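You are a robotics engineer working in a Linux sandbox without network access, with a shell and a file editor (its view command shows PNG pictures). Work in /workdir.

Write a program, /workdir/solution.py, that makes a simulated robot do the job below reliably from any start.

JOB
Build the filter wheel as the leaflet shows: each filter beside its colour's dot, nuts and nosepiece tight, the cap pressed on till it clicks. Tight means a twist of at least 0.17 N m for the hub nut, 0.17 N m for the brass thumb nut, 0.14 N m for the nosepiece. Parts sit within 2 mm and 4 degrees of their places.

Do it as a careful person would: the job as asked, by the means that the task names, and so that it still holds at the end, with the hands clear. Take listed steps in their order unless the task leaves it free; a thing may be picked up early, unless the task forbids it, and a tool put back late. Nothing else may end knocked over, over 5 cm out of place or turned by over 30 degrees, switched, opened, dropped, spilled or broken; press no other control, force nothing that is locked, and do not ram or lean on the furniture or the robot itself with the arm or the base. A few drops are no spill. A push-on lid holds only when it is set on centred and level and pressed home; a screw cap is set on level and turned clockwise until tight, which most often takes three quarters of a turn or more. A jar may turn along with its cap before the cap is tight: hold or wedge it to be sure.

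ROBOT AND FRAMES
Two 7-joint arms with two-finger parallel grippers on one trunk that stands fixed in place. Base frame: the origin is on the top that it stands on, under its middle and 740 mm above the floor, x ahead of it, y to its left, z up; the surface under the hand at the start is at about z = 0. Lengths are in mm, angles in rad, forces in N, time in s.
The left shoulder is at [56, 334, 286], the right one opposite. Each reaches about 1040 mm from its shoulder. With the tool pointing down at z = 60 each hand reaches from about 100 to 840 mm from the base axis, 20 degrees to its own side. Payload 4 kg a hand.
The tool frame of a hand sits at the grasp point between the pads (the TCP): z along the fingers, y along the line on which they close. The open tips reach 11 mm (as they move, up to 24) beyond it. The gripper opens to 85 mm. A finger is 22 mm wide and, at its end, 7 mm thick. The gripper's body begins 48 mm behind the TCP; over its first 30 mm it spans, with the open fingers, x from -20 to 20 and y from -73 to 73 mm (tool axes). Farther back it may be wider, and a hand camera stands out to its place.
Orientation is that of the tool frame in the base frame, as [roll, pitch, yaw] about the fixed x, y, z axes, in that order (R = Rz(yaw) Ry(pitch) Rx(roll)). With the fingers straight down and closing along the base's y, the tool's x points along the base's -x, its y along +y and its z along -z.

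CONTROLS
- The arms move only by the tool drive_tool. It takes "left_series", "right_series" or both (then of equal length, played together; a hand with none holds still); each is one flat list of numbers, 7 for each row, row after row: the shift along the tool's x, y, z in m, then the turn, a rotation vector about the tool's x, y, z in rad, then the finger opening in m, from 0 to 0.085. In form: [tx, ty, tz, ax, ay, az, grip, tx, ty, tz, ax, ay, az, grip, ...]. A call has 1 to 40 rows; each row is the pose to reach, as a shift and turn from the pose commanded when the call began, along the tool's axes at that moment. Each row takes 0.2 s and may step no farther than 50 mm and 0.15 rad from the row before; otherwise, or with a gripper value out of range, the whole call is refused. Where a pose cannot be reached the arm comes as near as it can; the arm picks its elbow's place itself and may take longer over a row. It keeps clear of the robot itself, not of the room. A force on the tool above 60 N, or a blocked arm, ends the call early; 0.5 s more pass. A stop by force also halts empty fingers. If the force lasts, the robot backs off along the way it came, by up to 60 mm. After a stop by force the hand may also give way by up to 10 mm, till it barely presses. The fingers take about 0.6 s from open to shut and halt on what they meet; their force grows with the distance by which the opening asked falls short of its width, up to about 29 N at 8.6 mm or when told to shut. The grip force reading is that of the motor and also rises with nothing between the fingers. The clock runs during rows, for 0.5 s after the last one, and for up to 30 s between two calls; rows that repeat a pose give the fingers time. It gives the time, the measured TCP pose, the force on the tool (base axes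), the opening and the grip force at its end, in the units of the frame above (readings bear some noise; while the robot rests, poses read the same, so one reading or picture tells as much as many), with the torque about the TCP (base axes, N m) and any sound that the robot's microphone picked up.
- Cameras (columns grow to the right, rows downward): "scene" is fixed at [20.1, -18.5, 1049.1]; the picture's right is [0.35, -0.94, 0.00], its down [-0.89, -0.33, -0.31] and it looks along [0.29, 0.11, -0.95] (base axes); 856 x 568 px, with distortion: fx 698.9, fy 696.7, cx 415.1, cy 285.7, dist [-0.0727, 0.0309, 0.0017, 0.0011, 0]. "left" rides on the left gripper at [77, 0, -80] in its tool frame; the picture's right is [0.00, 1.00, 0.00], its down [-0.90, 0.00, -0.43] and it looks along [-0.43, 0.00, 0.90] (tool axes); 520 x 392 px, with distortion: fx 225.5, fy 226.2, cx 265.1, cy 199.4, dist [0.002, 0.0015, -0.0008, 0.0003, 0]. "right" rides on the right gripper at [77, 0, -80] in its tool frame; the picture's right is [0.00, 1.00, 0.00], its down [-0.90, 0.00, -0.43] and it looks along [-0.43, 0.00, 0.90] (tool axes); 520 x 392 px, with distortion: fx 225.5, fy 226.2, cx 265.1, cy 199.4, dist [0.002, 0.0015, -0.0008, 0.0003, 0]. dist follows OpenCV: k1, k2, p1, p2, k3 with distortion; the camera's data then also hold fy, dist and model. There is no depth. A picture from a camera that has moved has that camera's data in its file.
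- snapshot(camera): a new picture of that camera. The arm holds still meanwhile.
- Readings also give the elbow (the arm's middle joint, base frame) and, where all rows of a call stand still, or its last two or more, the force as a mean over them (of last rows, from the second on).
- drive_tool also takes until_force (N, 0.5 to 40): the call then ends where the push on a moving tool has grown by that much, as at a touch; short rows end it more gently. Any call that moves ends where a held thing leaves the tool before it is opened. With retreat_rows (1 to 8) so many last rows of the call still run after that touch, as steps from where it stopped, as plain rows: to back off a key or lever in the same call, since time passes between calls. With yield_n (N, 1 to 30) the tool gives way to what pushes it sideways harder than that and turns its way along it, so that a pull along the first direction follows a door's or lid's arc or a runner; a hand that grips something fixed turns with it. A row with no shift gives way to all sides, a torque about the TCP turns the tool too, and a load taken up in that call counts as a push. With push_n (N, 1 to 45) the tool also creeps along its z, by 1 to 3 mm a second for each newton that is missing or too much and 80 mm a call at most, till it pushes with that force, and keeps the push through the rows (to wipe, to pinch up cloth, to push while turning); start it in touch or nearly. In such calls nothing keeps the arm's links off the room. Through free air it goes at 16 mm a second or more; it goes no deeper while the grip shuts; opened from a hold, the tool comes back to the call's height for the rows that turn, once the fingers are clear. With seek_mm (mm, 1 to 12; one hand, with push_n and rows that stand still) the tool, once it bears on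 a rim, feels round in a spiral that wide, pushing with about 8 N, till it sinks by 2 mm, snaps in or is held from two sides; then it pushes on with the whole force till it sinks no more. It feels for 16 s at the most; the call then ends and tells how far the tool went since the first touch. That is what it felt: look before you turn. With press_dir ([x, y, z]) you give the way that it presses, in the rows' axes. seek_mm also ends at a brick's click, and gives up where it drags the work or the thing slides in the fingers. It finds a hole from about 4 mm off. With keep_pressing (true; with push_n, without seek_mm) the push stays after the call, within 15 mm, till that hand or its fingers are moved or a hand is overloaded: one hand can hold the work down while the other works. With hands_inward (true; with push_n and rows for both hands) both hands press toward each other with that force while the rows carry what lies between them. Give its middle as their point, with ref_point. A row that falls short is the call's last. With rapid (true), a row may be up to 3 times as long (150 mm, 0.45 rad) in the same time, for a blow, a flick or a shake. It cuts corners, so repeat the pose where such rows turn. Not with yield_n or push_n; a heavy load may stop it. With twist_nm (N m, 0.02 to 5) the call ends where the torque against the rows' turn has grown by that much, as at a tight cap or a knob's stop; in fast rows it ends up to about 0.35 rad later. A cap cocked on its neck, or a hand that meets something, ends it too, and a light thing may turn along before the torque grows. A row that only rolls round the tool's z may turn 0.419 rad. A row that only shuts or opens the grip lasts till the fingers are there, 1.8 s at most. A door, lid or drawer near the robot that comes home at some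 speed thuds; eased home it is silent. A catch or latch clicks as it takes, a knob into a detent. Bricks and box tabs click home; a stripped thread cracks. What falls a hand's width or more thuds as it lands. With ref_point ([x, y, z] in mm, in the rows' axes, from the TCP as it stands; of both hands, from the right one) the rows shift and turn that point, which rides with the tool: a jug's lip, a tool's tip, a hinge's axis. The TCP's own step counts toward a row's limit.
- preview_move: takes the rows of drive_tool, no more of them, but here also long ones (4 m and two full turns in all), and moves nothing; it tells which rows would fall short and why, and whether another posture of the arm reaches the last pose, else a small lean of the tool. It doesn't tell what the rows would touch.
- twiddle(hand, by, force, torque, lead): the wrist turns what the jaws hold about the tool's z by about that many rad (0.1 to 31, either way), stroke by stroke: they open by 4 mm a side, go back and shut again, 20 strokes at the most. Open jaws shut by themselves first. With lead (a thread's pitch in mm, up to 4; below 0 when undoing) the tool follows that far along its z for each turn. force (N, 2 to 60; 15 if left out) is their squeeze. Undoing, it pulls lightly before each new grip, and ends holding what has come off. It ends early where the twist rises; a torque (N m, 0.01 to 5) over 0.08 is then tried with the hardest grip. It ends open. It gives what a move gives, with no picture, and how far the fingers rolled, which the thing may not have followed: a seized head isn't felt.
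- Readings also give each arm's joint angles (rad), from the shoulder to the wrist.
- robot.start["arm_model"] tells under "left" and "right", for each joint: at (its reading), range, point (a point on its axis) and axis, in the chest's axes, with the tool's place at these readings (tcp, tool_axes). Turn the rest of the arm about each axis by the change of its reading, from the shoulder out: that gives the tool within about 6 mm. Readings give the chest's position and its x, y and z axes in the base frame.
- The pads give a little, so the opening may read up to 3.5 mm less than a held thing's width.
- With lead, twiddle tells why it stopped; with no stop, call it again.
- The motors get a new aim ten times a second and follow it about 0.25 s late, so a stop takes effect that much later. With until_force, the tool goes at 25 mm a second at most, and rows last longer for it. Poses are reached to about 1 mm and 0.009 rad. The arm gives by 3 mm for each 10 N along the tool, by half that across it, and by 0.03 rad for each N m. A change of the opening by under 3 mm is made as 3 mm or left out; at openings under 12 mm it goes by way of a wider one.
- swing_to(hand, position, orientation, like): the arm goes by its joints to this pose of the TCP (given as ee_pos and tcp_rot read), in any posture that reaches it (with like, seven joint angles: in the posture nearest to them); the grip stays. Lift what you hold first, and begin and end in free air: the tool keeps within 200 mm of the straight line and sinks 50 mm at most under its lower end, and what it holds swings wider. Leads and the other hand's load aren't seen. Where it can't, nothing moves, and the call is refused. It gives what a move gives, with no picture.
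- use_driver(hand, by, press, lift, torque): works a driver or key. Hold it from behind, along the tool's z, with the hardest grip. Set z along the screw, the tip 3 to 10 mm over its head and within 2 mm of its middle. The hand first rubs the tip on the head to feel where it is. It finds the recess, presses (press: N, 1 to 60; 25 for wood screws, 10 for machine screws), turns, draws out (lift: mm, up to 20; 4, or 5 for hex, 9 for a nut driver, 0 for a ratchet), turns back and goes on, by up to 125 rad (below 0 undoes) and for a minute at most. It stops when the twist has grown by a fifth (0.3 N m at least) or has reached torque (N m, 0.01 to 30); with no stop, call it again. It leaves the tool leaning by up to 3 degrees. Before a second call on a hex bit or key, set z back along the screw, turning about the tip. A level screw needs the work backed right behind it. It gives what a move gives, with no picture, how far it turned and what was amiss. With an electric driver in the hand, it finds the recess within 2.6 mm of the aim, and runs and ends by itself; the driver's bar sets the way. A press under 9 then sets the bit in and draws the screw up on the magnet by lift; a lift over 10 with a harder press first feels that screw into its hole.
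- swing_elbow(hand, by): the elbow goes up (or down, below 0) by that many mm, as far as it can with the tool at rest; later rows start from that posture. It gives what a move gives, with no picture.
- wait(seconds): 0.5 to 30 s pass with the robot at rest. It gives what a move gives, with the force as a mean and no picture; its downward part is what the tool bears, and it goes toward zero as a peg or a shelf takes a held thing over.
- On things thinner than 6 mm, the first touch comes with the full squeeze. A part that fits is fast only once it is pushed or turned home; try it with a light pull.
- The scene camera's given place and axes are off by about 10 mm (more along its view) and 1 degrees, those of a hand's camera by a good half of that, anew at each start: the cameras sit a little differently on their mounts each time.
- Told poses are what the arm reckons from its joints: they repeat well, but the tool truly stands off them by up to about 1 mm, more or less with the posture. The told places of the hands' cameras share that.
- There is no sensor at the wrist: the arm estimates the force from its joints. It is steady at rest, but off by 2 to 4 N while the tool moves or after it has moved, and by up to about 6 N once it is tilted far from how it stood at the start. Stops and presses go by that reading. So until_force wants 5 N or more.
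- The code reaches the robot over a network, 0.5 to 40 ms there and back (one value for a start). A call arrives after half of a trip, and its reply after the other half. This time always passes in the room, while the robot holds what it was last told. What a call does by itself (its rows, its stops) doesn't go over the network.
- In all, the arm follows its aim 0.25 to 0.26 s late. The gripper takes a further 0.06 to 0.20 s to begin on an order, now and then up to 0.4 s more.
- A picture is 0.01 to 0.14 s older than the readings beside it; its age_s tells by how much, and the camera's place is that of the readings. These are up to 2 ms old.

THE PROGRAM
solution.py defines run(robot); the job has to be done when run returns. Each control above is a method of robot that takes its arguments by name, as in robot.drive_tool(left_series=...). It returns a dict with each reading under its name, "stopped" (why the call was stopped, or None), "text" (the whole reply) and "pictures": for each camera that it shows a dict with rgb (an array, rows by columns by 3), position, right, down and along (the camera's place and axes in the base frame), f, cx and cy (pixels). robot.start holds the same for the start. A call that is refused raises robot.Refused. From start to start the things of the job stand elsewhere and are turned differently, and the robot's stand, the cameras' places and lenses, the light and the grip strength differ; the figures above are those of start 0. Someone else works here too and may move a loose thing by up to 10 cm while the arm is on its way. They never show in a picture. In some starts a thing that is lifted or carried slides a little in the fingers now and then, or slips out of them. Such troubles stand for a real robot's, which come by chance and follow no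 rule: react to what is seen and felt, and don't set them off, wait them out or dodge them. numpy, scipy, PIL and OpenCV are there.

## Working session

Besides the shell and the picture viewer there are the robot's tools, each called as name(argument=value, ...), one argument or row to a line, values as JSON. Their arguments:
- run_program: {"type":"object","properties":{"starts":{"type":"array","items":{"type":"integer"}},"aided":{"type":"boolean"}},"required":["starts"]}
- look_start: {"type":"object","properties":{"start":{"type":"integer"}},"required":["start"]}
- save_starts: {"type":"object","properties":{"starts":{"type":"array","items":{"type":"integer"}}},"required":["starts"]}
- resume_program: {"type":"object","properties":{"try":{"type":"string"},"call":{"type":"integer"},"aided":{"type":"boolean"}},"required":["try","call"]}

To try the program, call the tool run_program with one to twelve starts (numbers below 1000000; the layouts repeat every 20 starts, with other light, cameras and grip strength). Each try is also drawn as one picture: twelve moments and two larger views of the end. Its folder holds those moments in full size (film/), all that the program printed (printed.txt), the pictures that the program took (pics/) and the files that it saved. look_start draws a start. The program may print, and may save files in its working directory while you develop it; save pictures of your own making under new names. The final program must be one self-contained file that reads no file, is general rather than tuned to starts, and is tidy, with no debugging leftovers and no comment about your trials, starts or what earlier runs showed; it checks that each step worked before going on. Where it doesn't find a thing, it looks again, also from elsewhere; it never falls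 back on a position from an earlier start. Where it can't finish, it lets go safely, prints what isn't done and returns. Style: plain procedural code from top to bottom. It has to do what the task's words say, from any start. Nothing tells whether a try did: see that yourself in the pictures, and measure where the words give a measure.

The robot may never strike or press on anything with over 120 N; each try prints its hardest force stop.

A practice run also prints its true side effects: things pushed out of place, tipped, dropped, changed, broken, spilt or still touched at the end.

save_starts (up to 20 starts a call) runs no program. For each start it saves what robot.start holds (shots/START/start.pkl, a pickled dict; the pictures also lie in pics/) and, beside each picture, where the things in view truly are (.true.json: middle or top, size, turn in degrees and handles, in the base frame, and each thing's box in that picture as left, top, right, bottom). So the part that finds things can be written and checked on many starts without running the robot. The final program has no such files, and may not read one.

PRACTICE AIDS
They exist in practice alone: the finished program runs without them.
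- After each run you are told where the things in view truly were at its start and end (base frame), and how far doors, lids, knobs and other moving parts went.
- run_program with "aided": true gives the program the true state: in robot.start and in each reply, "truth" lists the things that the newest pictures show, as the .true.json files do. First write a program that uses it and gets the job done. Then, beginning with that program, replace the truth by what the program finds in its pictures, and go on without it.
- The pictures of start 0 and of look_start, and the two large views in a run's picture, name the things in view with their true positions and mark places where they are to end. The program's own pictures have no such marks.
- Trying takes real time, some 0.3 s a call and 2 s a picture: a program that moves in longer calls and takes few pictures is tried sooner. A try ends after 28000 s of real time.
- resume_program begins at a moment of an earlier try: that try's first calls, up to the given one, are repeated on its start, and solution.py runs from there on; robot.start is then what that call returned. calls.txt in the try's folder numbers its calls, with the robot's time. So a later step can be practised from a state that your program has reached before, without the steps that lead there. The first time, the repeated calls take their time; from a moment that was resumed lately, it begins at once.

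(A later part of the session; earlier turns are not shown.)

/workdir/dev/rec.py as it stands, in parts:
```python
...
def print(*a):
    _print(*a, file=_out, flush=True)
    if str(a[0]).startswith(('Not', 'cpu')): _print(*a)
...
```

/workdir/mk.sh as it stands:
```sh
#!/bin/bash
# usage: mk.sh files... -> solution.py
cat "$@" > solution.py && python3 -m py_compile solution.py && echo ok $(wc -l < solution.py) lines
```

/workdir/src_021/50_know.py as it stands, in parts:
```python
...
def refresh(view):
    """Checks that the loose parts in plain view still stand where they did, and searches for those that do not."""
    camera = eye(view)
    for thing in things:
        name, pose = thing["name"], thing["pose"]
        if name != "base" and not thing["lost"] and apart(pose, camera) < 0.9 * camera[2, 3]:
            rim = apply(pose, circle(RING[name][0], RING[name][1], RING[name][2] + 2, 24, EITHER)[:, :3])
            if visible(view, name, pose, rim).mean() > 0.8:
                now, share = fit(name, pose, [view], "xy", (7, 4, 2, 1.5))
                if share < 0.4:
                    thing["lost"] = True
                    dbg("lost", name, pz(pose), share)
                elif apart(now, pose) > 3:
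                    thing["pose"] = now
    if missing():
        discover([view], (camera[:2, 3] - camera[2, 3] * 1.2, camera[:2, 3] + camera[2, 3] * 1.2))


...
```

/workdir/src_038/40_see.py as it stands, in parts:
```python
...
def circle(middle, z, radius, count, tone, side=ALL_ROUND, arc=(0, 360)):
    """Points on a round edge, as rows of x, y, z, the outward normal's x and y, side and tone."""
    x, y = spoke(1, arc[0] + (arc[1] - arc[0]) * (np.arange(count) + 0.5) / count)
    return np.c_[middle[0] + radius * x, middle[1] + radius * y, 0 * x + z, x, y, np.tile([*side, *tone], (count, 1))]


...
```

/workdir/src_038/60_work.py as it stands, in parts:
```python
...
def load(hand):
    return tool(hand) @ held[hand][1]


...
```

```bash
cd /workdir; md5sum solution.py final_038.py; cat dev/chk.py; echo ------; cat dev/chk2.py; echo ------; cat dev/chk3.py; echo -----; cat dev/chk4.py; grep -n -B6 -A12 "def lookup" solution.py
```

```text
37fcefdfe2d32b56a26d8e224f2a5096  solution.py
37fcefdfe2d32b56a26d8e224f2a5096  final_038.py
import json,glob,os,sys,re,cv2,numpy as np
BASE={105:(216,-99,-114),106:(258,-47,173),107:(413,-9,-94),108:(370,56,-159),109:(269,-42,-90),110:(273,-24,-173),111:(223,115,163),112:(252,10,64),113:(337,84,-83),114:(273,-85,47)}
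def cam(f):
    j=json.load(open(f)); j=j.get('camera',j) if isinstance(j.get('camera'),dict) else j
    return j
for s,(bx,by,yaw) in BASE.items():
    d=f'runs/026_start{s}'
    calls=[l.split() for l in open(d+'/calls.txt')]
    tw=[int(c[0]) for c in calls if c[-1]=='twiddle']
    groups=[[tw[0]]]
    for t in tw[1:]:
        if t-groups[-1][-1]>6: groups.append([])
        groups[-1].append(t)
    pics=sorted((f for f in glob.glob(d+'/pics/*.json') if 'scene' not in f and '000_' not in f),key=lambda f:int(os.path.basename(f).split('_')[0]))
    hs=[(os.path.basename(f)[:-5],round(cam(f)['position'][2])) for f in pics]
    T={int(c[0]):float(c[1]) for c in calls}
    print(s,len(pics),'twiddle s:',[[round(T[t]-T[t-1]) for t in g] for g in groups])
    print('    high views after the survey:',[n for n,z in hs[16:] if z>255])
------
import json,glob,os,sys,cv2,numpy as np
exec(open('dev/chk.py').read().split('for s,(bx')[0])
ANG={"red": -90, "orange": -30, "yellow": 30,"green": 90, "blue": 150, "purple": 210}
HUE={"red":2,"orange":23,"yellow":48,"green":123,"blue":-138,"purple":-86}
C=np.array([[1,-.5,-.5],[0,.866,-.866]])
def proj(j,P):
    R=np.array([j['right'],j['down'],j['along']]);L=(P-j['position'])@R.T
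    return np.stack([j['cx']+j['f']*L[...,0]/L[...,2],j['cy']+j['fy']*L[...,1]/L[...,2]],-1)
def top(f,b,z,half=85,n=300):
    j=cam(f);im=cv2.imread(f[:-5]+'.png');a=np.radians(b[2])
    u,v=np.meshgrid(np.linspace(-half,half,n),np.linspace(half,-half,n))
    P=np.stack([b[0]+u*np.cos(a)-v*np.sin(a),b[1]+u*np.sin(a)+v*np.cos(a),0*u+z],-1)
    return cv2.remap(im,proj(j,P).astype(np.float32),None,cv2.INTER_CUBIC)
A=[];B=[]
for s,b in BASE.items():
    d=f'runs/026_start{s}'
    calls=[l.split() for l in open(d+'/calls.txt')]
    tw=[int(c[0]) for c in calls if c[-1]=='twiddle']
    end=next(a for a,c in zip(tw,tw[1:]) if c-a>6)
    pics=sorted((f for f in glob.glob(d+'/pics/*.json') if 'scene' not in f and '000_' not in f),key=lambda f:int(os.path.basename(f).split('_')[0]))
    num=lambda f:int(os.path.basename(f).split('_')[0])
    best=(-1,None)
    for f in pics:
        if num(f)<end:
            t=top(f,b,37,85,171).astype(float)[...,::-1];sc=0
            for k,a in ANG.items():
                x,y=int(85+40*np.cos(np.radians(a))),int(85-40*np.sin(np.radians(a)))
                p=t[y-13:y+14,x-13:x+14].reshape(-1,3);ch=p@C.T/(p.mean(1)[:,None]+20)
                h=np.degrees(np.arctan2(ch[:,1],ch[:,0]));sc+=np.sqrt(((np.linalg.norm(ch,axis=1)>.2)&(abs((h-HUE[k]+180)%360-180)<16)).mean())
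            if sc>best[0]: best=(sc,f)
    t=top(best[1],b,32,72,256);cv2.putText(t,'%d #%d'%(s,num(best[1])),(3,16),0,.55,(255,255,255),2);A.append(t)
    f=[f for f in pics if num(f)>end][1]
    t=top(f,b,42,72,256);t=np.clip(255*(t/255.)**.6,0,255).astype(np.uint8);cv2.putText(t,'%d #%d'%(s,num(f)),(3,16),0,.55,(255,255,255),2);B.append(t)
cv2.imwrite('v/final_filters.png',np.vstack([np.hstack(A[:5]),np.hstack(A[5:])]))
cv2.imwrite('v/final_keeper.png',np.vstack([np.hstack(B[:5]),np.hstack(B[5:])]))
------
src=open('dev/chk2.py').read().split('A=[];B=[]')[0]; exec(src)
B=[];S=[]
for s,b in BASE.items():
    d=f'runs/026_start{s}'
    calls=[l.split() for l in open(d+'/calls.txt')]
    tw=[int(c[0]) for c in calls if c[-1]=='twiddle']
    snaps=[int(c[0]) for c in calls if c[-1]=='snapshot']
    end=next(a for a,c in zip(tw,tw[1:]) if c-a>6)
    pics=sorted((f for f in glob.glob(d+'/pics/*.json') if 'scene' not in f and '000_' not in f),key=lambda f:int(os.path.basename(f).split('_')[0]))
    assert len(pics)==len(snaps),(s,len(pics),len(snaps))
    f=[f for f,n in zip(pics,snaps) if n>end][1]
    t=top(f,b,42,72,256);t=np.clip(255*(t/255.)**.7,0,255).astype(np.uint8);cv2.putText(t,'%d'%s,(3,16),0,.55,(255,255,255),2);B.append(t)
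    hi=[i for i,f in enumerate(pics) if cam(f)['position'][2]>255 and i>=16]
    firsts=[i for i in hi if i-1 not in hi and os.path.basename(pics[i])[:3] not in('054','056')]
    for i in firsts:
        row=[]
        for k in (i-2,i-1,i,i+3):
            im=cv2.resize(cv2.imread(pics[k][:-5]+'.png'),(325,245),interpolation=cv2.INTER_AREA);cv2.putText(im,'%d call %d'%(s,snaps[k]),(3,16),0,.55,(0,255,255),2);row.append(im)
        S.append(np.hstack(row))
        print(s,snaps[i],[c[-1][:5] for c in calls[snaps[i-1]:snaps[i]]])
cv2.imwrite('v/final_keeper.png',np.vstack([np.hstack(B[:5]),np.hstack(B[5:])]))
h=(len(S)+1)//2
cv2.imwrite('v/final_s1.png',np.vstack(S[:h]));cv2.imwrite('v/final_s2.png',np.vstack(S[h:]))
-----
src=open('dev/chk2.py').read().split('A=[];B=[]')[0]; exec(src)
d='runs/034_start144';b=(273.5,-99,-46)
calls=[l.split() for l in open(d+'/calls.txt')]
tw=[int(c[0]) for c in calls if c[-1]=='twiddle']
snaps=[int(c[0]) for c in calls if c[-1]=='snapshot']
pics=sorted((f for f in glob.glob(d+'/pics/*.json') if 'scene' not in f and '000_' not in f),key=lambda f:int(os.path.basename(f).split('_')[0]))
print(tw)
T={int(c[0]):float(c[1]) for c in calls}
print(' '.join('%d%s%.1f'%(int(c[0]),c[-1][0:2],T[int(c[0])]-T[int(c[0])-1]) for c in calls[tw[0]-40:tw[0]+135]))
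k=next(i for i,n in enumerate(snaps) if n>tw[0])
B=[]
for i in range(k-9,k+11):
    t=top(pics[i],b,42,80,256);t=np.clip(255*(t/255.)**.7,0,255).astype(np.uint8)
    for a in range(30,390,60): cv2.circle(t,(int(128+1.6*40*np.cos(np.radians(a))),int(128-1.6*40*np.sin(np.radians(a)))),2,(255,255,255),-1)
    cv2.putText(t,'call %d'%snaps[i],(3,16),0,.55,(0,255,255),2);B.append(t)
cv2.imwrite('v/k144.png',np.vstack([np.hstack(B[i:i+5]) for i in range(0,20,5)]))
1033-    strong, misses = hues(name, view["image"])
1034-    like = strong & (np.abs(misses) < 1.3) if name in HUE else ~strong & (np.abs(grain) > 0.7 * (name not in KEYED))
1035-    size = int(np.ceil(2 * view["lens"]["f"] * BULK[name][0, 2] / eye(view)[2, 3]))
1036-    return facing, cv2.blur(like.astype(float), (size, size)) > 0.2
1037-
1038-
1039:def lookup(image, pixels, *layer):
1040-    column, row = np.moveaxis(np.clip(np.rint(pixels), 0, np.array(image.shape[1::-1]) - 1).astype(int), -1, 0)
1041-    return image[(row, column, *layer)]
1042-
1043-
1044-def rough_poses(name, views, maps, middles):
1045-    """For each attitude, the place among these middles where the part's outline lies best on edges, with its score."""
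1046-    radius, half = BULK[name][0, 2], height_of(name) / 2
1047-    tops, bulk = middles + (0, 0, min(radius, half)), obstacles()
1048-    room = gaps(tops, bulk[bulk[:, 2] > 4])
1049-    propped = room < min(radius, half) + np.hypot(radius, half)
1050-    likely = (room > 2) & (propped | (middles[:, 2] < np.hypot(radius, half) + 2)) & (beyond(middles) < 90)
1051-    middles, tops, propped = middles[likely], tops[likely], propped[likely]
```

```bash
cd /workdir; cat > dev/chk5.py <<'E'
import json,glob,os,sys,cv2,numpy as np
SETS={'038':{145:(216,-100,-114),146:(257.5,-47,173),147:(413.5,-10,-94.5),148:(370,55.5,-159),149:(269.5,-42,-90.5),150:(273,-24,-173.5),151:(222.5,115.5,164),152:(252,10,64),153:(336.5,84,-83.5),154:(272,-85.5,47)}}
if os.path.exists('dev/sets.py'): exec(open('dev/sets.py').read())
run=sys.argv[1]; BASE=SETS[run]
ANG={"red": -90, "orange": -30, "yellow": 30,"green": 90, "blue": 150, "purple": 210}
HUE={"red":2,"orange":23,"yellow":48,"green":123,"blue":-138,"purple":-86}
C=np.array([[1,-.5,-.5],[0,.866,-.866]])
def cam(f):
    j=json.load(open(f)); return j.get('camera',j) if isinstance(j.get('camera'),dict) else j
def proj(j,P):
    R=np.array([j['right'],j['down'],j['along']]);L=(P-j['position'])@R.T
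    return np.stack([j['cx']+j['f']*L[...,0]/L[...,2],j['cy']+j['fy']*L[...,1]/L[...,2]],-1)
def top(f,b,z,half=85,n=300):
    j=cam(f);im=cv2.imread(f[:-5]+'.png');a=np.radians(b[2])
    u,v=np.meshgrid(np.linspace(-half,half,n),np.linspace(half,-half,n))
    P=np.stack([b[0]+u*np.cos(a)-v*np.sin(a),b[1]+u*np.sin(a)+v*np.cos(a),0*u+z],-1)
    return cv2.remap(im,proj(j,P).astype(np.float32),None,cv2.INTER_CUBIC)
A=[];B=[];S=[]
for s,b in BASE.items():
    d=f'runs/{run}_start{s}'
    calls=[l.split() for l in open(d+'/calls.txt')]
    T={int(c[0]):float(c[1]) for c in calls}
    tw=[int(c[0]) for c in calls if c[-1]=='twiddle']
    snaps=[int(c[0]) for c in calls if c[-1]=='snapshot']
    groups=[[tw[0]]]
    for t in tw[1:]:
        if t-groups[-1][-1]>6: groups.append([])
        groups[-1].append(t)
    strokes=[(next(n for n in snaps if n>g[-1])-g[-1]-4)//5 for g in groups]
    print(s,'spins',[len(g) for g in groups],'slow strokes',strokes)
    end=groups[0][-1]
    pics=sorted((f for f in glob.glob(d+'/pics/*.json') if 'scene' not in f and '000_' not in f),key=lambda f:int(os.path.basename(f).split('_')[0]))
    assert len(pics)==len(snaps)
    best=(-1,None)
    for f,n in zip(pics,snaps):
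        if n<end:
            t=top(f,b,37,85,171).astype(float)[...,::-1];sc=0
            for k,a in ANG.items():
                x,y=int(85+40*np.cos(np.radians(a))),int(85-40*np.sin(np.radians(a)))
                p=t[y-13:y+14,x-13:x+14].reshape(-1,3);ch=p@C.T/(p.mean(1)[:,None]+20)
                h=np.degrees(np.arctan2(ch[:,1],ch[:,0]));sc+=np.sqrt(((np.linalg.norm(ch,axis=1)>.2)&(abs((h-HUE[k]+180)%360-180)<16)).mean())
            if sc>best[0]: best=(sc,f,n)
    t=top(best[1],b,32,72,256);cv2.putText(t,'%d call %d'%(s,best[2]),(3,16),0,.55,(255,255,255),2);A.append(t)
    f=[f for f,n in zip(pics,snaps) if n>end][1]
    t=top(f,b,41,72,256);t=np.clip(255*(t/255.)**.7,0,255).astype(np.uint8)
    for a in range(30,390,60): cv2.circle(t,(int(round(127.5+1.771*40*np.cos(np.radians(a)))),int(round(127.5-1.771*40*np.sin(np.radians(a))))),2,(255,255,255),-1)
    cv2.putText(t,'%d'%s,(3,16),0,.55,(255,255,255),2);B.append(t)
    hi=[i for i,f in enumerate(pics) if cam(f)['position'][2]>255 and i>=16]
    for i in [i for i in hi if i-1 not in hi and snaps[i]>48]:
        row=[]
        for k in (i-2,i-1,i,i+3):
            im=cv2.resize(cv2.imread(pics[k][:-5]+'.png'),(325,245),interpolation=cv2.INTER_AREA);cv2.putText(im,'%d call %d'%(s,snaps[k]),(3,16),0,.55,(0,255,255),2);row.append(im)
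        S.append(np.hstack(row))
        print('    search at',snaps[i],[c[-1][:5] for c in calls[snaps[i-1]:snaps[i]]])
cv2.imwrite(f'v/{run}_filters.png',np.vstack([np.hstack(A[:5]),np.hstack(A[5:])]))
cv2.imwrite(f'v/{run}_keeper.png',np.vstack([np.hstack(B[:5]),np.hstack(B[5:])]))
for k in range(0,len(S),5): cv2.imwrite(f'v/{run}_s{k//5}.png',np.vstack(S[k:k+5]))
print(len(S),'searches')
E
python3 dev/chk5.py 038
```

```text
145 spins [7, 7, 7, 4] slow strokes [4, 4, 4, 4]
    search at 495 ['drive', 'drive', 'snaps']
146 spins [7, 8, 7, 4] slow strokes [20, 16, 12, 4]
147 spins [7, 7, 7, 4] slow strokes [6, 4, 6, 4]
    search at 53 ['drive', 'drive', 'drive', 'drive', 'drive', 'snaps']
148 spins [7, 7, 7, 4] slow strokes [20, 16, 20, 4]
149 spins [7, 7, 8, 4] slow strokes [6, 6, 4, 4]
    search at 89 ['drive', 'drive', 'snaps']
    search at 349 ['drive', 'drive', 'drive', 'drive', 'drive', 'drive', 'drive', 'snaps']
150 spins [7, 7, 8, 4] slow strokes [4, 6, 4, 4]
151 spins [7, 8, 8, 4] slow strokes [4, 6, 20, 4]
    search at 226 ['drive', 'drive', 'snaps']
    search at 319 ['drive', 'drive', 'drive', 'drive', 'drive', 'drive', 'snaps']
    search at 340 ['drive', 'drive', 'drive', 'drive', 'drive', 'drive', 'snaps']
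    search at 361 ['drive', 'drive', 'drive', 'drive', 'drive', 'drive', 'snaps']
    search at 402 ['drive', 'drive', 'drive', 'drive', 'drive', 'snaps']
152 spins [7, 7, 7, 4] slow strokes [6, 4, 4, 4]
153 spins [7, 7, 7, 4] slow strokes [4, 4, 14, 4]
154 spins [7, 8, 8, 4] slow strokes [6, 14, 12, 4]
9 searches
```

View /workdir/v/038_filters.png

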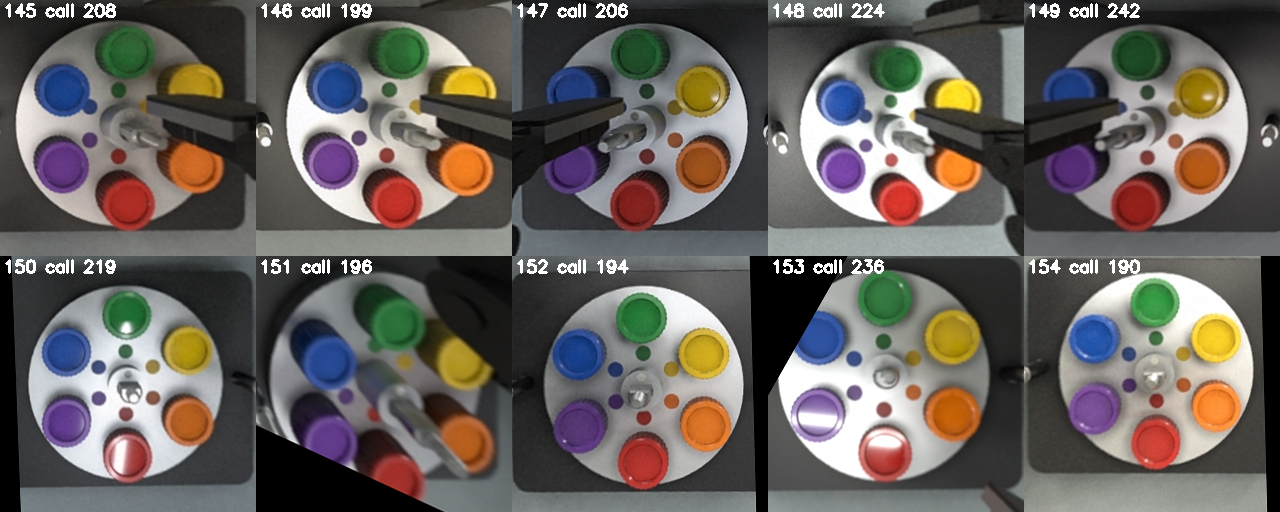

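View /workdir/v/038_keeper.png

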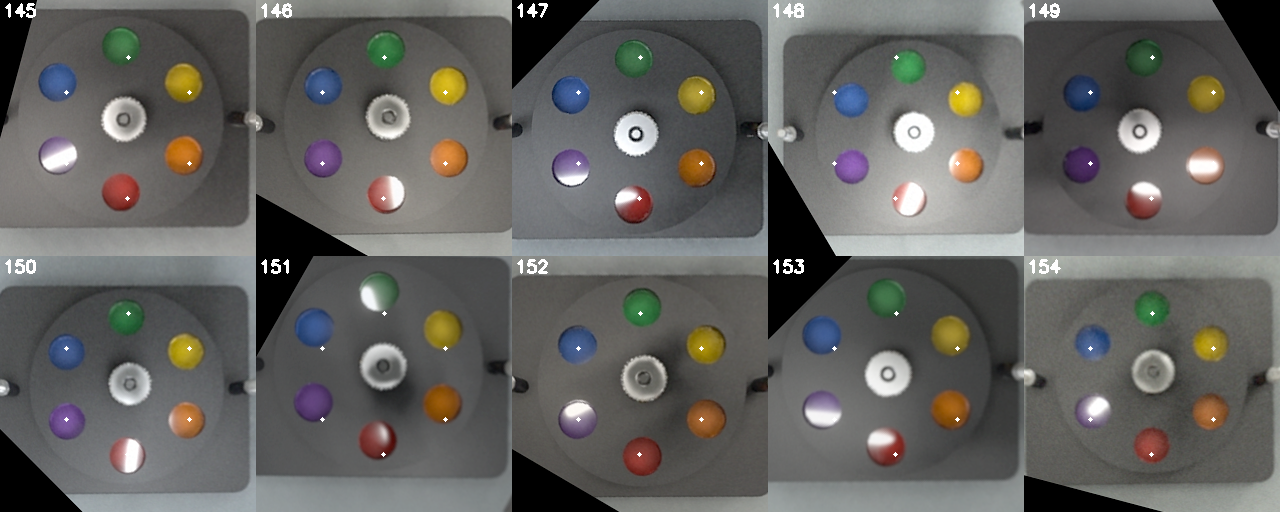

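View /workdir/v/038_s0.png

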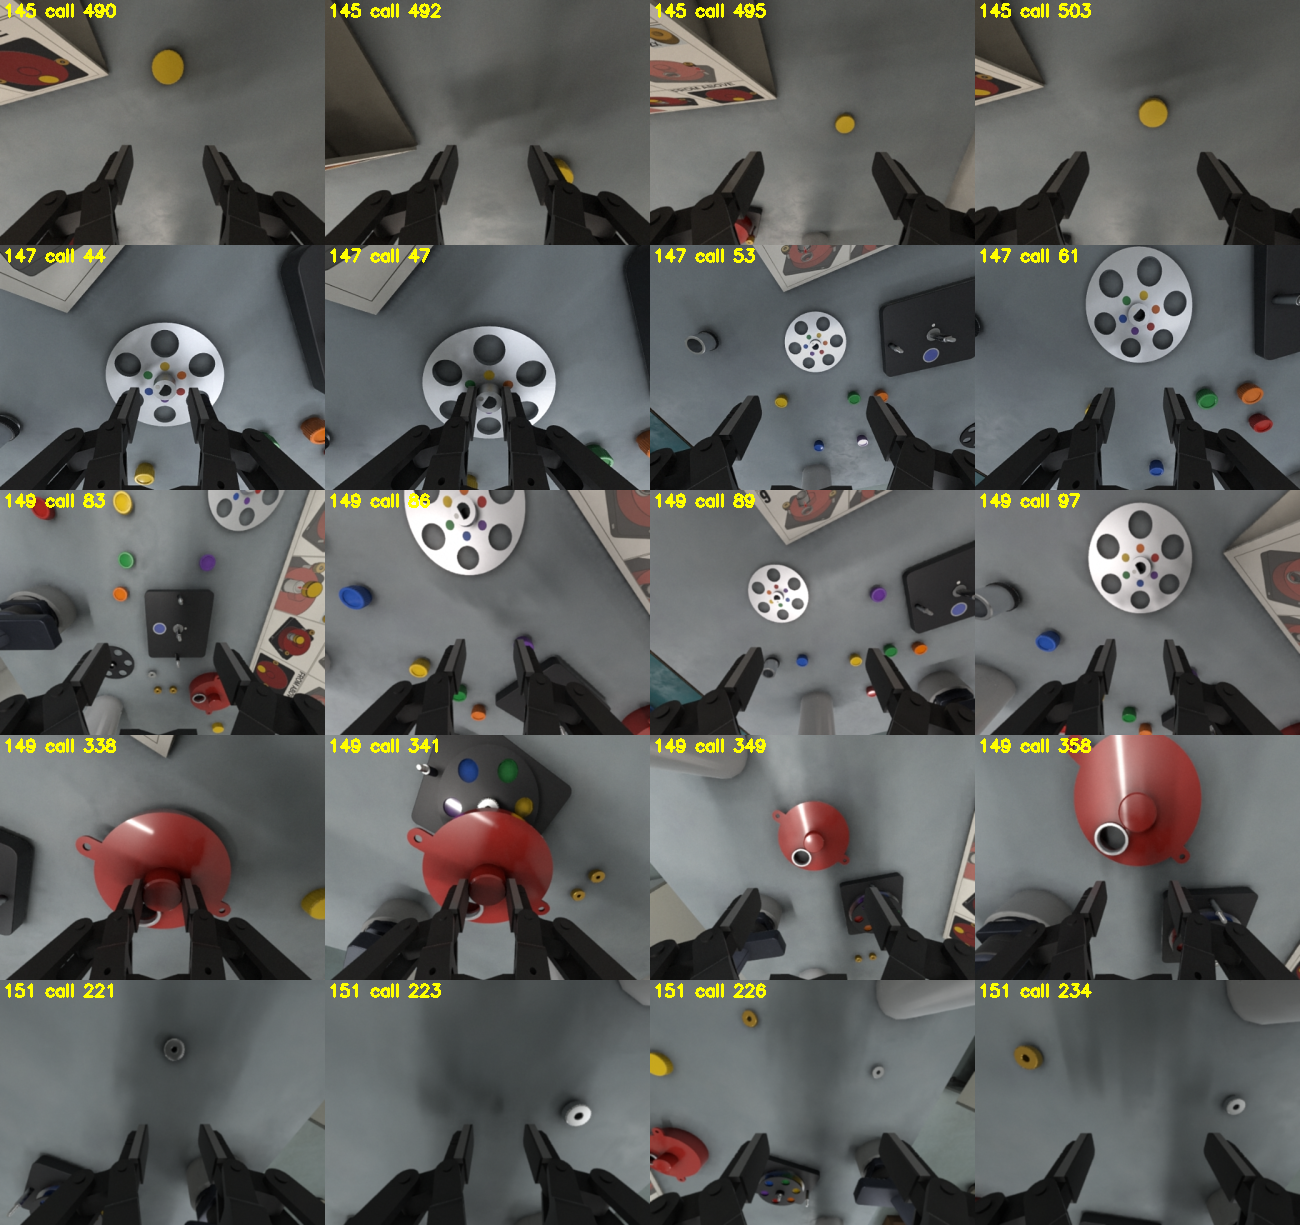

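View /workdir/v/038_s1.png

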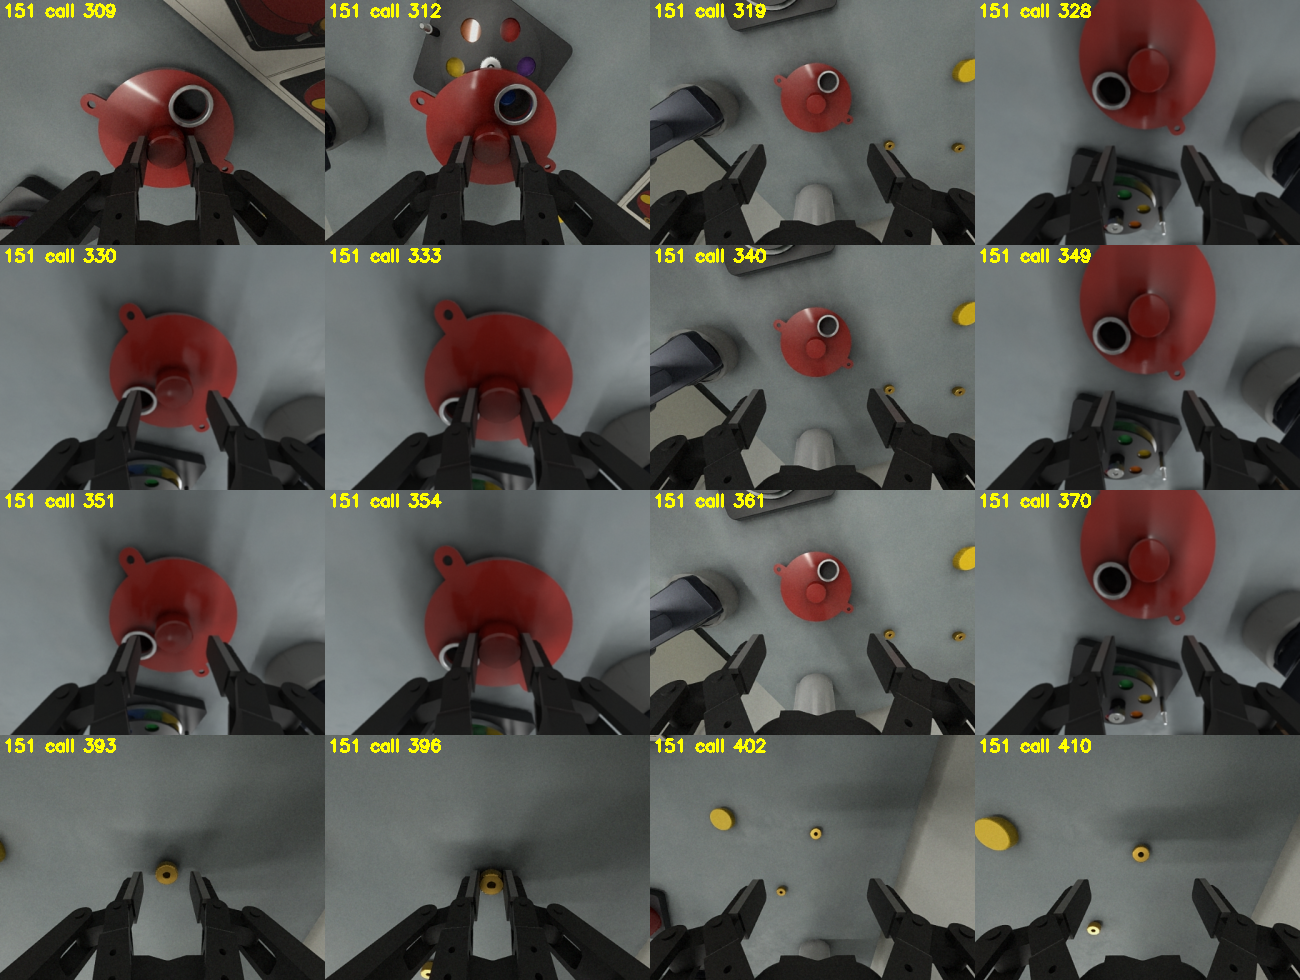

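```bash
cd /workdir; cat dev/tq2.py; echo -----; cat dev/tq3.py; echo ----; grep -h "stroke 0\.\|after Y\|ran down" runs/032_start116/debug.txt | sed 's/stopped in row \([0-9]*\).*measured one/row \1/' | cut -c1-90 | head -70; grep -n twiddle runs/038_start148/calls.txt | tr '\n' ' '
```

```text
import re,sys,glob
for d in sorted(glob.glob('/workdir/runs/%s*'%sys.argv[1])):
    print('==',d[-12:]);o=[]
    for l in open(d+'/debug.txt'):
        m=re.search(r' shut (hub nut|thumb nut|nosepiece) \S+ (\S+)',l)
        if m: o.append('\n  %s g%s:'%(m.group(1)[:5],m.group(2)))
        m=re.search(r'ran down (\S+) (\S+) \S+ Y(\S+)/',l)
        if m and m.group(2)=='True': o.append('R%s:%s'%(m.group(1),m.group(3)[:-2]))
        m=re.search(r'stroke (\S+) (.*) Y(\S+)/(\S+) (\S+)',l)
        if m: a=m.group(3)[:-2];t='' if m.group(2)=='None' else 'T' if 'torque grew' in m.group(2) else '?'
        m=re.search(r'after Y(\S+)/(\S+)',l)
        if m: b=m.group(1)[:-2];o.append((a+'>' if a!=b else '')+b+t)
        if re.search('crack|strip',l): o.append('CRACK')
    print(' '.join(o))
-----
import sys,pickle,glob,os,numpy as np
rows=[]
for pat in sys.argv[1:]:
  for d in sorted(glob.glob(f'/workdir/runs/{pat}*')):
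    if not os.path.exists(d+'/log.pkl'): continue
    L=pickle.load(open(d+'/log.pkl','rb'))
    tw=[i for i,(n,kw,r) in enumerate(L) if n=='twiddle' and isinstance(r,dict)]
    groups=[]
    for i in tw:
        if not groups or i-groups[-1][-1]>6: groups.append([])
        groups[-1].append(i)
    k=0
    for g in groups:
        h=L[g[0]][1]['hand'];p=np.array(L[g[0]][2][h+'_ee_pos'][:2])
        def yaw(i):
            r=L[i][2]
            if not isinstance(r,dict): return None
            c=[t for t in r.get('truth') or [] if ('nut' in t['name'] or 'nose' in t['name']) and np.linalg.norm(np.array(t['centre'][:2])-p)<6]
            b=[t['yaw'] for t in r.get('truth') or [] if t['name']=='drive base']
            return (c[0]['name'],c[0]['yaw'],b[0] if b else 0) if c else None
        y0=yaw(g[0]-1)
        if not y0: continue
        tot=0;prev=y0[1];first=None;seq=[]
        end=next((j for j in range(g[-1],len(L)) if L[j][0]=='snapshot'),len(L)-1)
        for i in range(g[0],end+1):
            y=yaw(i)
            if not y: continue
            exp=np.degrees(float(L[i][2]['fingers rolled'])) if L[i][0]=='twiddle' else 0
            dd=(prev-y[1]-exp+180)%360-180+exp;tot+=dd;prev=y[1]
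            if L[i][0]=='twiddle':
                seq.append(round(dd))
                if L[i][2]['stopped'] and first is None: first=tot
        nm=y0[0][:5]
        if nm=='brass': k+=1;nm+=str(k)
        rows.append((nm,L[g[0]-1][2][h+'_gripper_force'],os.path.basename(d),first,tot,(prev-y0[2])%360,seq[:7]))
for r in sorted(rows): print('%-7s g%4.1f %-13s first stop %s  total %d  rel.base %d'%r[:6],r[6])
----
[282]  ran down 6.28 False 4.76 Y-117.0/164.0
[284]  ran down 6.28 False 3.91 Y-115.0/164.0
[286]  ran down 6.28 False 3.06 Y-114.0/164.0
[288]  ran down 6.28 False 2.21 Y-110.0/164.0
[290]  ran down 6.28 False 1.36 Y-108.0/164.0
[292]  ran down 6.07 True 0.54 Y-98.0/164.0
[294]  ran down 0.16 True 0.52 Y-123.0/164.0
[297]    stroke 0.28 None Y-126.0/164.0 19.9
[299]    after Y-126.0/164.0
[302]    stroke 0.28 None Y-126.0/164.0 20.4
[304]    after Y-126.0/164.0
[307]    stroke 0.28 row 12 Y-127.0/164.0 19.6
[309]    after Y-127.0/164.0
[312]    stroke 0.28 None Y-127.0/164.0 20.1
[314]    after Y-127.0/164.0
[317]    stroke 0.28 row 12 Y-127.0/164.0 19.4
[319]    after Y-127.0/164.0
[322]    stroke 0.28 None Y-128.0/164.0 20.0
[324]    after Y-128.0/164.0
[327]    stroke 0.28 None Y-128.0/164.0 20.0
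[329]    after Y-128.0/164.0
[332]    stroke 0.28 None Y-129.0/164.0 19.5
[334]    after Y-129.0/164.0
[337]    stroke 0.22 row 14 Y-129.0/164.0 19.6
[339]    after Y-129.0/164.0
[342]    stroke 0.22 row 13 Y-129.0/164.0 19.7
[344]    after Y-129.0/164.0
[347]    stroke 0.22 None Y-129.0/164.0 20.0
[349]    after Y-129.0/164.0
[352]    stroke 0.22 None Y-130.0/164.0 19.6
[354]    after Y-130.0/164.0
[357]    stroke 0.22 row 12 Y-130.0/164.0 20.0
[359]    after Y-130.0/164.0
[362]    stroke 0.22 None Y-131.0/164.0 20.6
[364]    after Y-131.0/164.0
[367]    stroke 0.22 row 14 Y-131.0/164.0 19.9
[369]    after Y-131.0/164.0
[372]    stroke 0.22 row 14 Y-131.0/164.0 20.0
[374]    after Y-131.0/164.0
[377]    stroke 0.22 None Y-131.0/164.0 20.1
[379]    after Y-131.0/164.0
[382]    stroke 0.22 None Y-132.0/164.0 20.1
[384]    after Y-132.0/164.0
[387]    stroke 0.22 row 18 Y-132.0/164.0 19.9
[389]    after Y-132.0/164.0
[392]    stroke 0.22 row 14 Y-132.0/164.0 20.1
[394]    after Y-132.0/164.0
[437]  ran down 6.28 False 3.83 Y149.0/164.0
[439]  ran down 6.28 False 2.98 Y149.0/164.0
[441]  ran down 6.28 False 2.13 Y149.0/164.0
[443]  ran down 6.28 False 1.28 Y149.0/164.0
[445]  ran down 6.28 False 0.43 Y149.0/164.0
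[447]  ran down 5.62 True 0.34 Y147.0/164.0
[449]  ran down 0.04 True 0.34 Y147.0/164.0
[452]    stroke 0.28 row 5 Y140.0/164.0 19.6
[454]    after Y133.0/164.0
[457]    stroke 0.28 row 12 Y128.0/164.0 19.7
[459]    after Y126.0/164.0
[462]    stroke 0.28 row 12 Y124.0/164.0 19.6
[464]    after Y122.0/164.0
[467]    stroke 0.28 None Y116.0/164.0 20.1
[469]    after Y115.0/164.0
[472]    stroke 0.28 None Y111.0/164.0 20.2
[474]    after Y111.0/164.0
[477]    stroke 0.28 None Y108.0/164.0 20.0
[479]    after Y107.0/164.0
[482]    stroke 0.28 row 5 Y107.0/164.0 20.3
[484]    after Y106.0/164.0
[487]    stroke 0.28 None Y102.0/164.0 19.8
[489]    after Y101.0/164.0
268:268 461.5 s twiddle 270:270 490.8 s twiddle 272:272 520.4 s twiddle 274:274 549.9 s twiddle 276:276 579.5 s twiddle 278:278 617.8 s twiddle 280:280 635.8 s twiddle 422:422 938.7 s twiddle 424:424 968.2 s twiddle 426:426 997.7 s twiddle 428:428 1027.1 s twiddle 430:430 1056.6 s twiddle 432:432 1094.8 s twiddle 434:434 1110.8 s twiddle 536:536 1332.7 s twiddle 538:538 1362.3 s twiddle 540:540 1391.8 s twiddle 542:542 1426.1 s twiddle 544:544 1463.1 s twiddle 546:546 1494.4 s twiddle 548:548 1512.8 s twiddle 670:670 1806.5 s twiddle 672:672 1841.8 s twiddle 674:674 1880.7 s twiddle 676:676 1897.4 s twiddle 
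```

```bash
cd /workdir; sed -n 305,385p runs/038_start151/calls.txt | awk '{printf "%s:%s:%s  ", $1, $2, substr($4,1,5)}'; echo; sed -n 334,352p runs/038_start149/calls.txt | awk '{printf "%s:%s:%s  ", $1, $2, substr($4,1,5)}'; echo; ./mk.sh src/[1-6]*.py dev/rec.py
```

```text
305:715.1:drive  306:715.1:snaps  307:716.7:drive  308:718.0:drive  309:718.0:snaps  310:719.2:drive  311:725.5:drive  312:725.5:snaps  313:728.5:drive  314:730.3:drive  315:731.4:drive  316:732.6:drive  317:734.1:drive  318:735.4:drive  319:735.5:snaps  320:739.2:drive  321:739.2:snaps  322:743.0:drive  323:746.3:drive  324:746.3:snaps  325:755.0:drive  326:760.1:drive  327:761.0:drive  328:761.0:snaps  329:763.0:drive  330:763.0:snaps  331:764.6:drive  332:765.9:drive  333:766.0:snaps  334:767.2:drive  335:768.5:drive  336:770.1:drive  337:776.4:drive  338:777.5:drive  339:781.0:drive  340:781.1:snaps  341:784.8:drive  342:784.8:snaps  343:788.6:drive  344:791.9:drive  345:791.9:snaps  346:800.5:drive  347:805.4:drive  348:806.3:drive  349:806.4:snaps  350:808.3:drive  351:808.3:snaps  352:809.9:drive  353:812.0:drive  354:812.0:snaps  355:813.5:drive  356:814.8:drive  357:816.4:drive  358:822.7:drive  359:823.8:drive  360:827.3:drive  361:827.4:snaps  362:831.1:drive  363:831.1:snaps  364:834.9:drive  365:838.2:drive  366:838.2:snaps  367:845.2:drive  368:850.1:drive  369:851.1:drive  370:851.1:snaps  371:853.1:drive  372:853.1:snaps  373:854.7:drive  374:856.8:drive  375:856.8:snaps  376:857.9:drive  377:862.8:drive  378:862.8:snaps  379:864.8:drive  380:864.9:snaps  381:865.9:drive  382:869.5:drive  383:870.6:drive  384:871.9:drive  385:871.9:snaps  
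334:748.3:drive  335:748.3:snaps  336:750.1:drive  337:751.5:drive  338:751.5:snaps  339:752.7:drive  340:757.8:drive  341:757.8:snaps  342:763.0:drive  343:764.8:drive  344:766.0:drive  345:767.2:drive  346:768.3:drive  347:769.9:drive  348:771.2:drive  349:771.2:snaps  350:775.0:drive  351:776.0:swing  352:776.1:snaps  
ok 1846 lines
```

run_program(
  starts=[151,148,146],
  aided=true,
)

```text
start 151: the program ran to its end; ended at 1697 s after 600 calls; force stops 0; side effects: none; picture: runs/039_start151/film.png
truly, at the start (base frame, mm): drive base middle [223.0, 115.0, 31.0], turned 164.0 degrees; filter carousel middle [486.0, 529.0, 9.0], turned 7.0 degrees; red filter middle [451.0, 336.0, 8.0], turned -11.0 degrees; orange filter middle [458.0, 215.0, 8.0], turned 31.0 degrees; yellow filter middle [258.0, 327.0, 8.0], turned -135.0 degrees; green filter middle [261.0, 264.0, 8.0], turned -115.0 degrees; blue filter middle [318.0, 318.0, 8.0], turned -8.0 degrees; purple filter middle [520.0, 301.0, 8.0], turned 21.0 degrees; black keeper plate middle [308.0, -82.0, 7.0], turned -119.0 degrees; red wheel cover middle [471.0, 44.0, 24.0], turned 93.0 degrees; hub nut middle [126.0, -172.0, 6.0], turned -174.0 degrees; brass thumb nut middle [287.0, -252.0, 6.0], turned -166.0 degrees; brass thumb nut middle [424.0, -332.0, 6.0], turned -86.0 degrees; nosepiece middle [570.0, 388.0, 20.0], turned 131.0 degrees; yellow dust cap middle [450.0, -161.0, 7.0], turned 99.0 degrees; filter wheel leaflet middle [659.0, 100.0, 133.0], turned -90.0 degrees
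truly, at the end (base frame, mm): drive base middle [222.0, 116.0, 31.0], turned 163.0 degrees; red filter middle [234.0, 154.0, 30.0], turned -58.0 degrees; black keeper plate middle [222.0, 116.0, 44.0], turned 163.0 degrees; red wheel cover middle [222.0, 116.0, 42.0], turned 163.0 degrees; brass thumb nut middle [291.0, 95.0, 52.0], turned -116.0 degrees; brass thumb nut middle [153.0, 136.0, 52.0], turned -44.0 degrees; nosepiece middle [233.0, 154.0, 67.0], turned 10.0 degrees; yellow dust cap middle [233.0, 154.0, 83.0], turned 142.0 degrees
cpu 75.0

start 148: the program ran to its end; ended at 2005 s after 744 calls; force stops 0; side effects: none; picture: runs/039_start148/film.png
truly, at the start (base frame, mm): drive base middle [370.0, 55.0, 31.0], turned -159.0 degrees; filter carousel middle [413.0, 272.0, 9.0], turned -17.0 degrees; red filter middle [97.0, 244.0, 8.0], turned 44.0 degrees; orange filter middle [183.0, 145.0, 8.0], turned -29.0 degrees; yellow filter middle [251.0, 357.0, 8.0], turned 98.0 degrees; green filter middle [181.0, 196.0, 8.0], turned -101.0 degrees; blue filter middle [143.0, 321.0, 8.0], turned 93.0 degrees; purple filter middle [240.0, 271.0, 8.0], turned -3.0 degrees; black keeper plate middle [169.0, -13.0, 7.0], turned 59.0 degrees; red wheel cover middle [415.0, -148.0, 24.0], turned 105.0 degrees; hub nut middle [267.0, -149.0, 6.0], turned -69.0 degrees; brass thumb nut middle [195.0, -200.0, 6.0], turned -110.0 degrees; brass thumb nut middle [225.0, -307.0, 6.0], turned -114.0 degrees; nosepiece middle [309.0, 467.0, 20.0], turned -123.0 degrees; yellow dust cap middle [367.0, -320.0, 7.0], turned -176.0 degrees; filter wheel leaflet middle [609.0, 50.0, 133.0], turned -90.0 degrees
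truly, at the end (base frame, mm): drive base middle [370.0, 56.0, 31.0], turned -159.0 degrees; red filter middle [356.0, 94.0, 29.0], turned 111.0 degrees; black keeper plate middle [370.0, 56.0, 44.0], turned -159.0 degrees; red wheel cover middle [370.0, 56.0, 42.0], turned -160.0 degrees; brass thumb nut middle [302.0, 31.0, 52.0], turned -92.0 degrees; brass thumb nut middle [437.0, 82.0, 52.0], turned -21.0 degrees; nosepiece middle [356.0, 94.0, 67.0], turned 137.0 degrees; yellow dust cap middle [356.0, 94.0, 83.0], turned -126.0 degrees
cpu 64.5

start 146: the program ran to its end; ended at 2041 s after 737 calls; force stops 0; side effects: none; picture: runs/039_start146/film.png
truly, at the start (base frame, mm): drive base middle [258.0, -47.0, 31.0], turned 173.0 degrees; filter carousel middle [451.0, 11.0, 9.0], turned 44.0 degrees; red filter middle [112.0, 152.0, 8.0], turned -76.0 degrees; orange filter middle [343.0, 124.0, 8.0], turned -84.0 degrees; yellow filter middle [407.0, 218.0, 8.0], turned 75.0 degrees; green filter middle [224.0, 204.0, 8.0], turned -84.0 degrees; blue filter middle [236.0, 345.0, 8.0], turned 43.0 degrees; purple filter middle [257.0, 73.0, 8.0], turned -96.0 degrees; black keeper plate middle [288.0, -205.0, 7.0], turned 96.0 degrees; red wheel cover middle [464.0, -192.0, 24.0], turned -91.0 degrees; hub nut middle [133.0, -271.0, 6.0], turned -115.0 degrees; brass thumb nut middle [318.0, -307.0, 6.0], turned -53.0 degrees; brass thumb nut middle [423.0, -369.0, 6.0], turned -55.0 degrees; nosepiece middle [469.0, 262.0, 20.0], turned 114.0 degrees; yellow dust cap middle [487.0, -328.0, 7.0], turned 159.0 degrees; filter wheel leaflet middle [659.0, 0.0, 133.0], turned -90.0 degrees
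truly, at the end (base frame, mm): drive base middle [257.0, -47.0, 31.0], turned 173.0 degrees; red filter middle [262.0, -7.0, 29.0], turned -99.0 degrees; black keeper plate middle [257.0, -47.0, 44.0], turned 173.0 degrees; red wheel cover middle [257.0, -47.0, 42.0], turned 173.0 degrees; brass thumb nut middle [185.0, -39.0, 52.0], turned -140.0 degrees; brass thumb nut middle [328.0, -55.0, 52.0], turned -60.0 degrees; nosepiece middle [262.0, -8.0, 67.0], turned 60.0 degrees; yellow dust cap middle [262.0, -8.0, 83.0], turned 152.0 degrees
cpu 72.0
```

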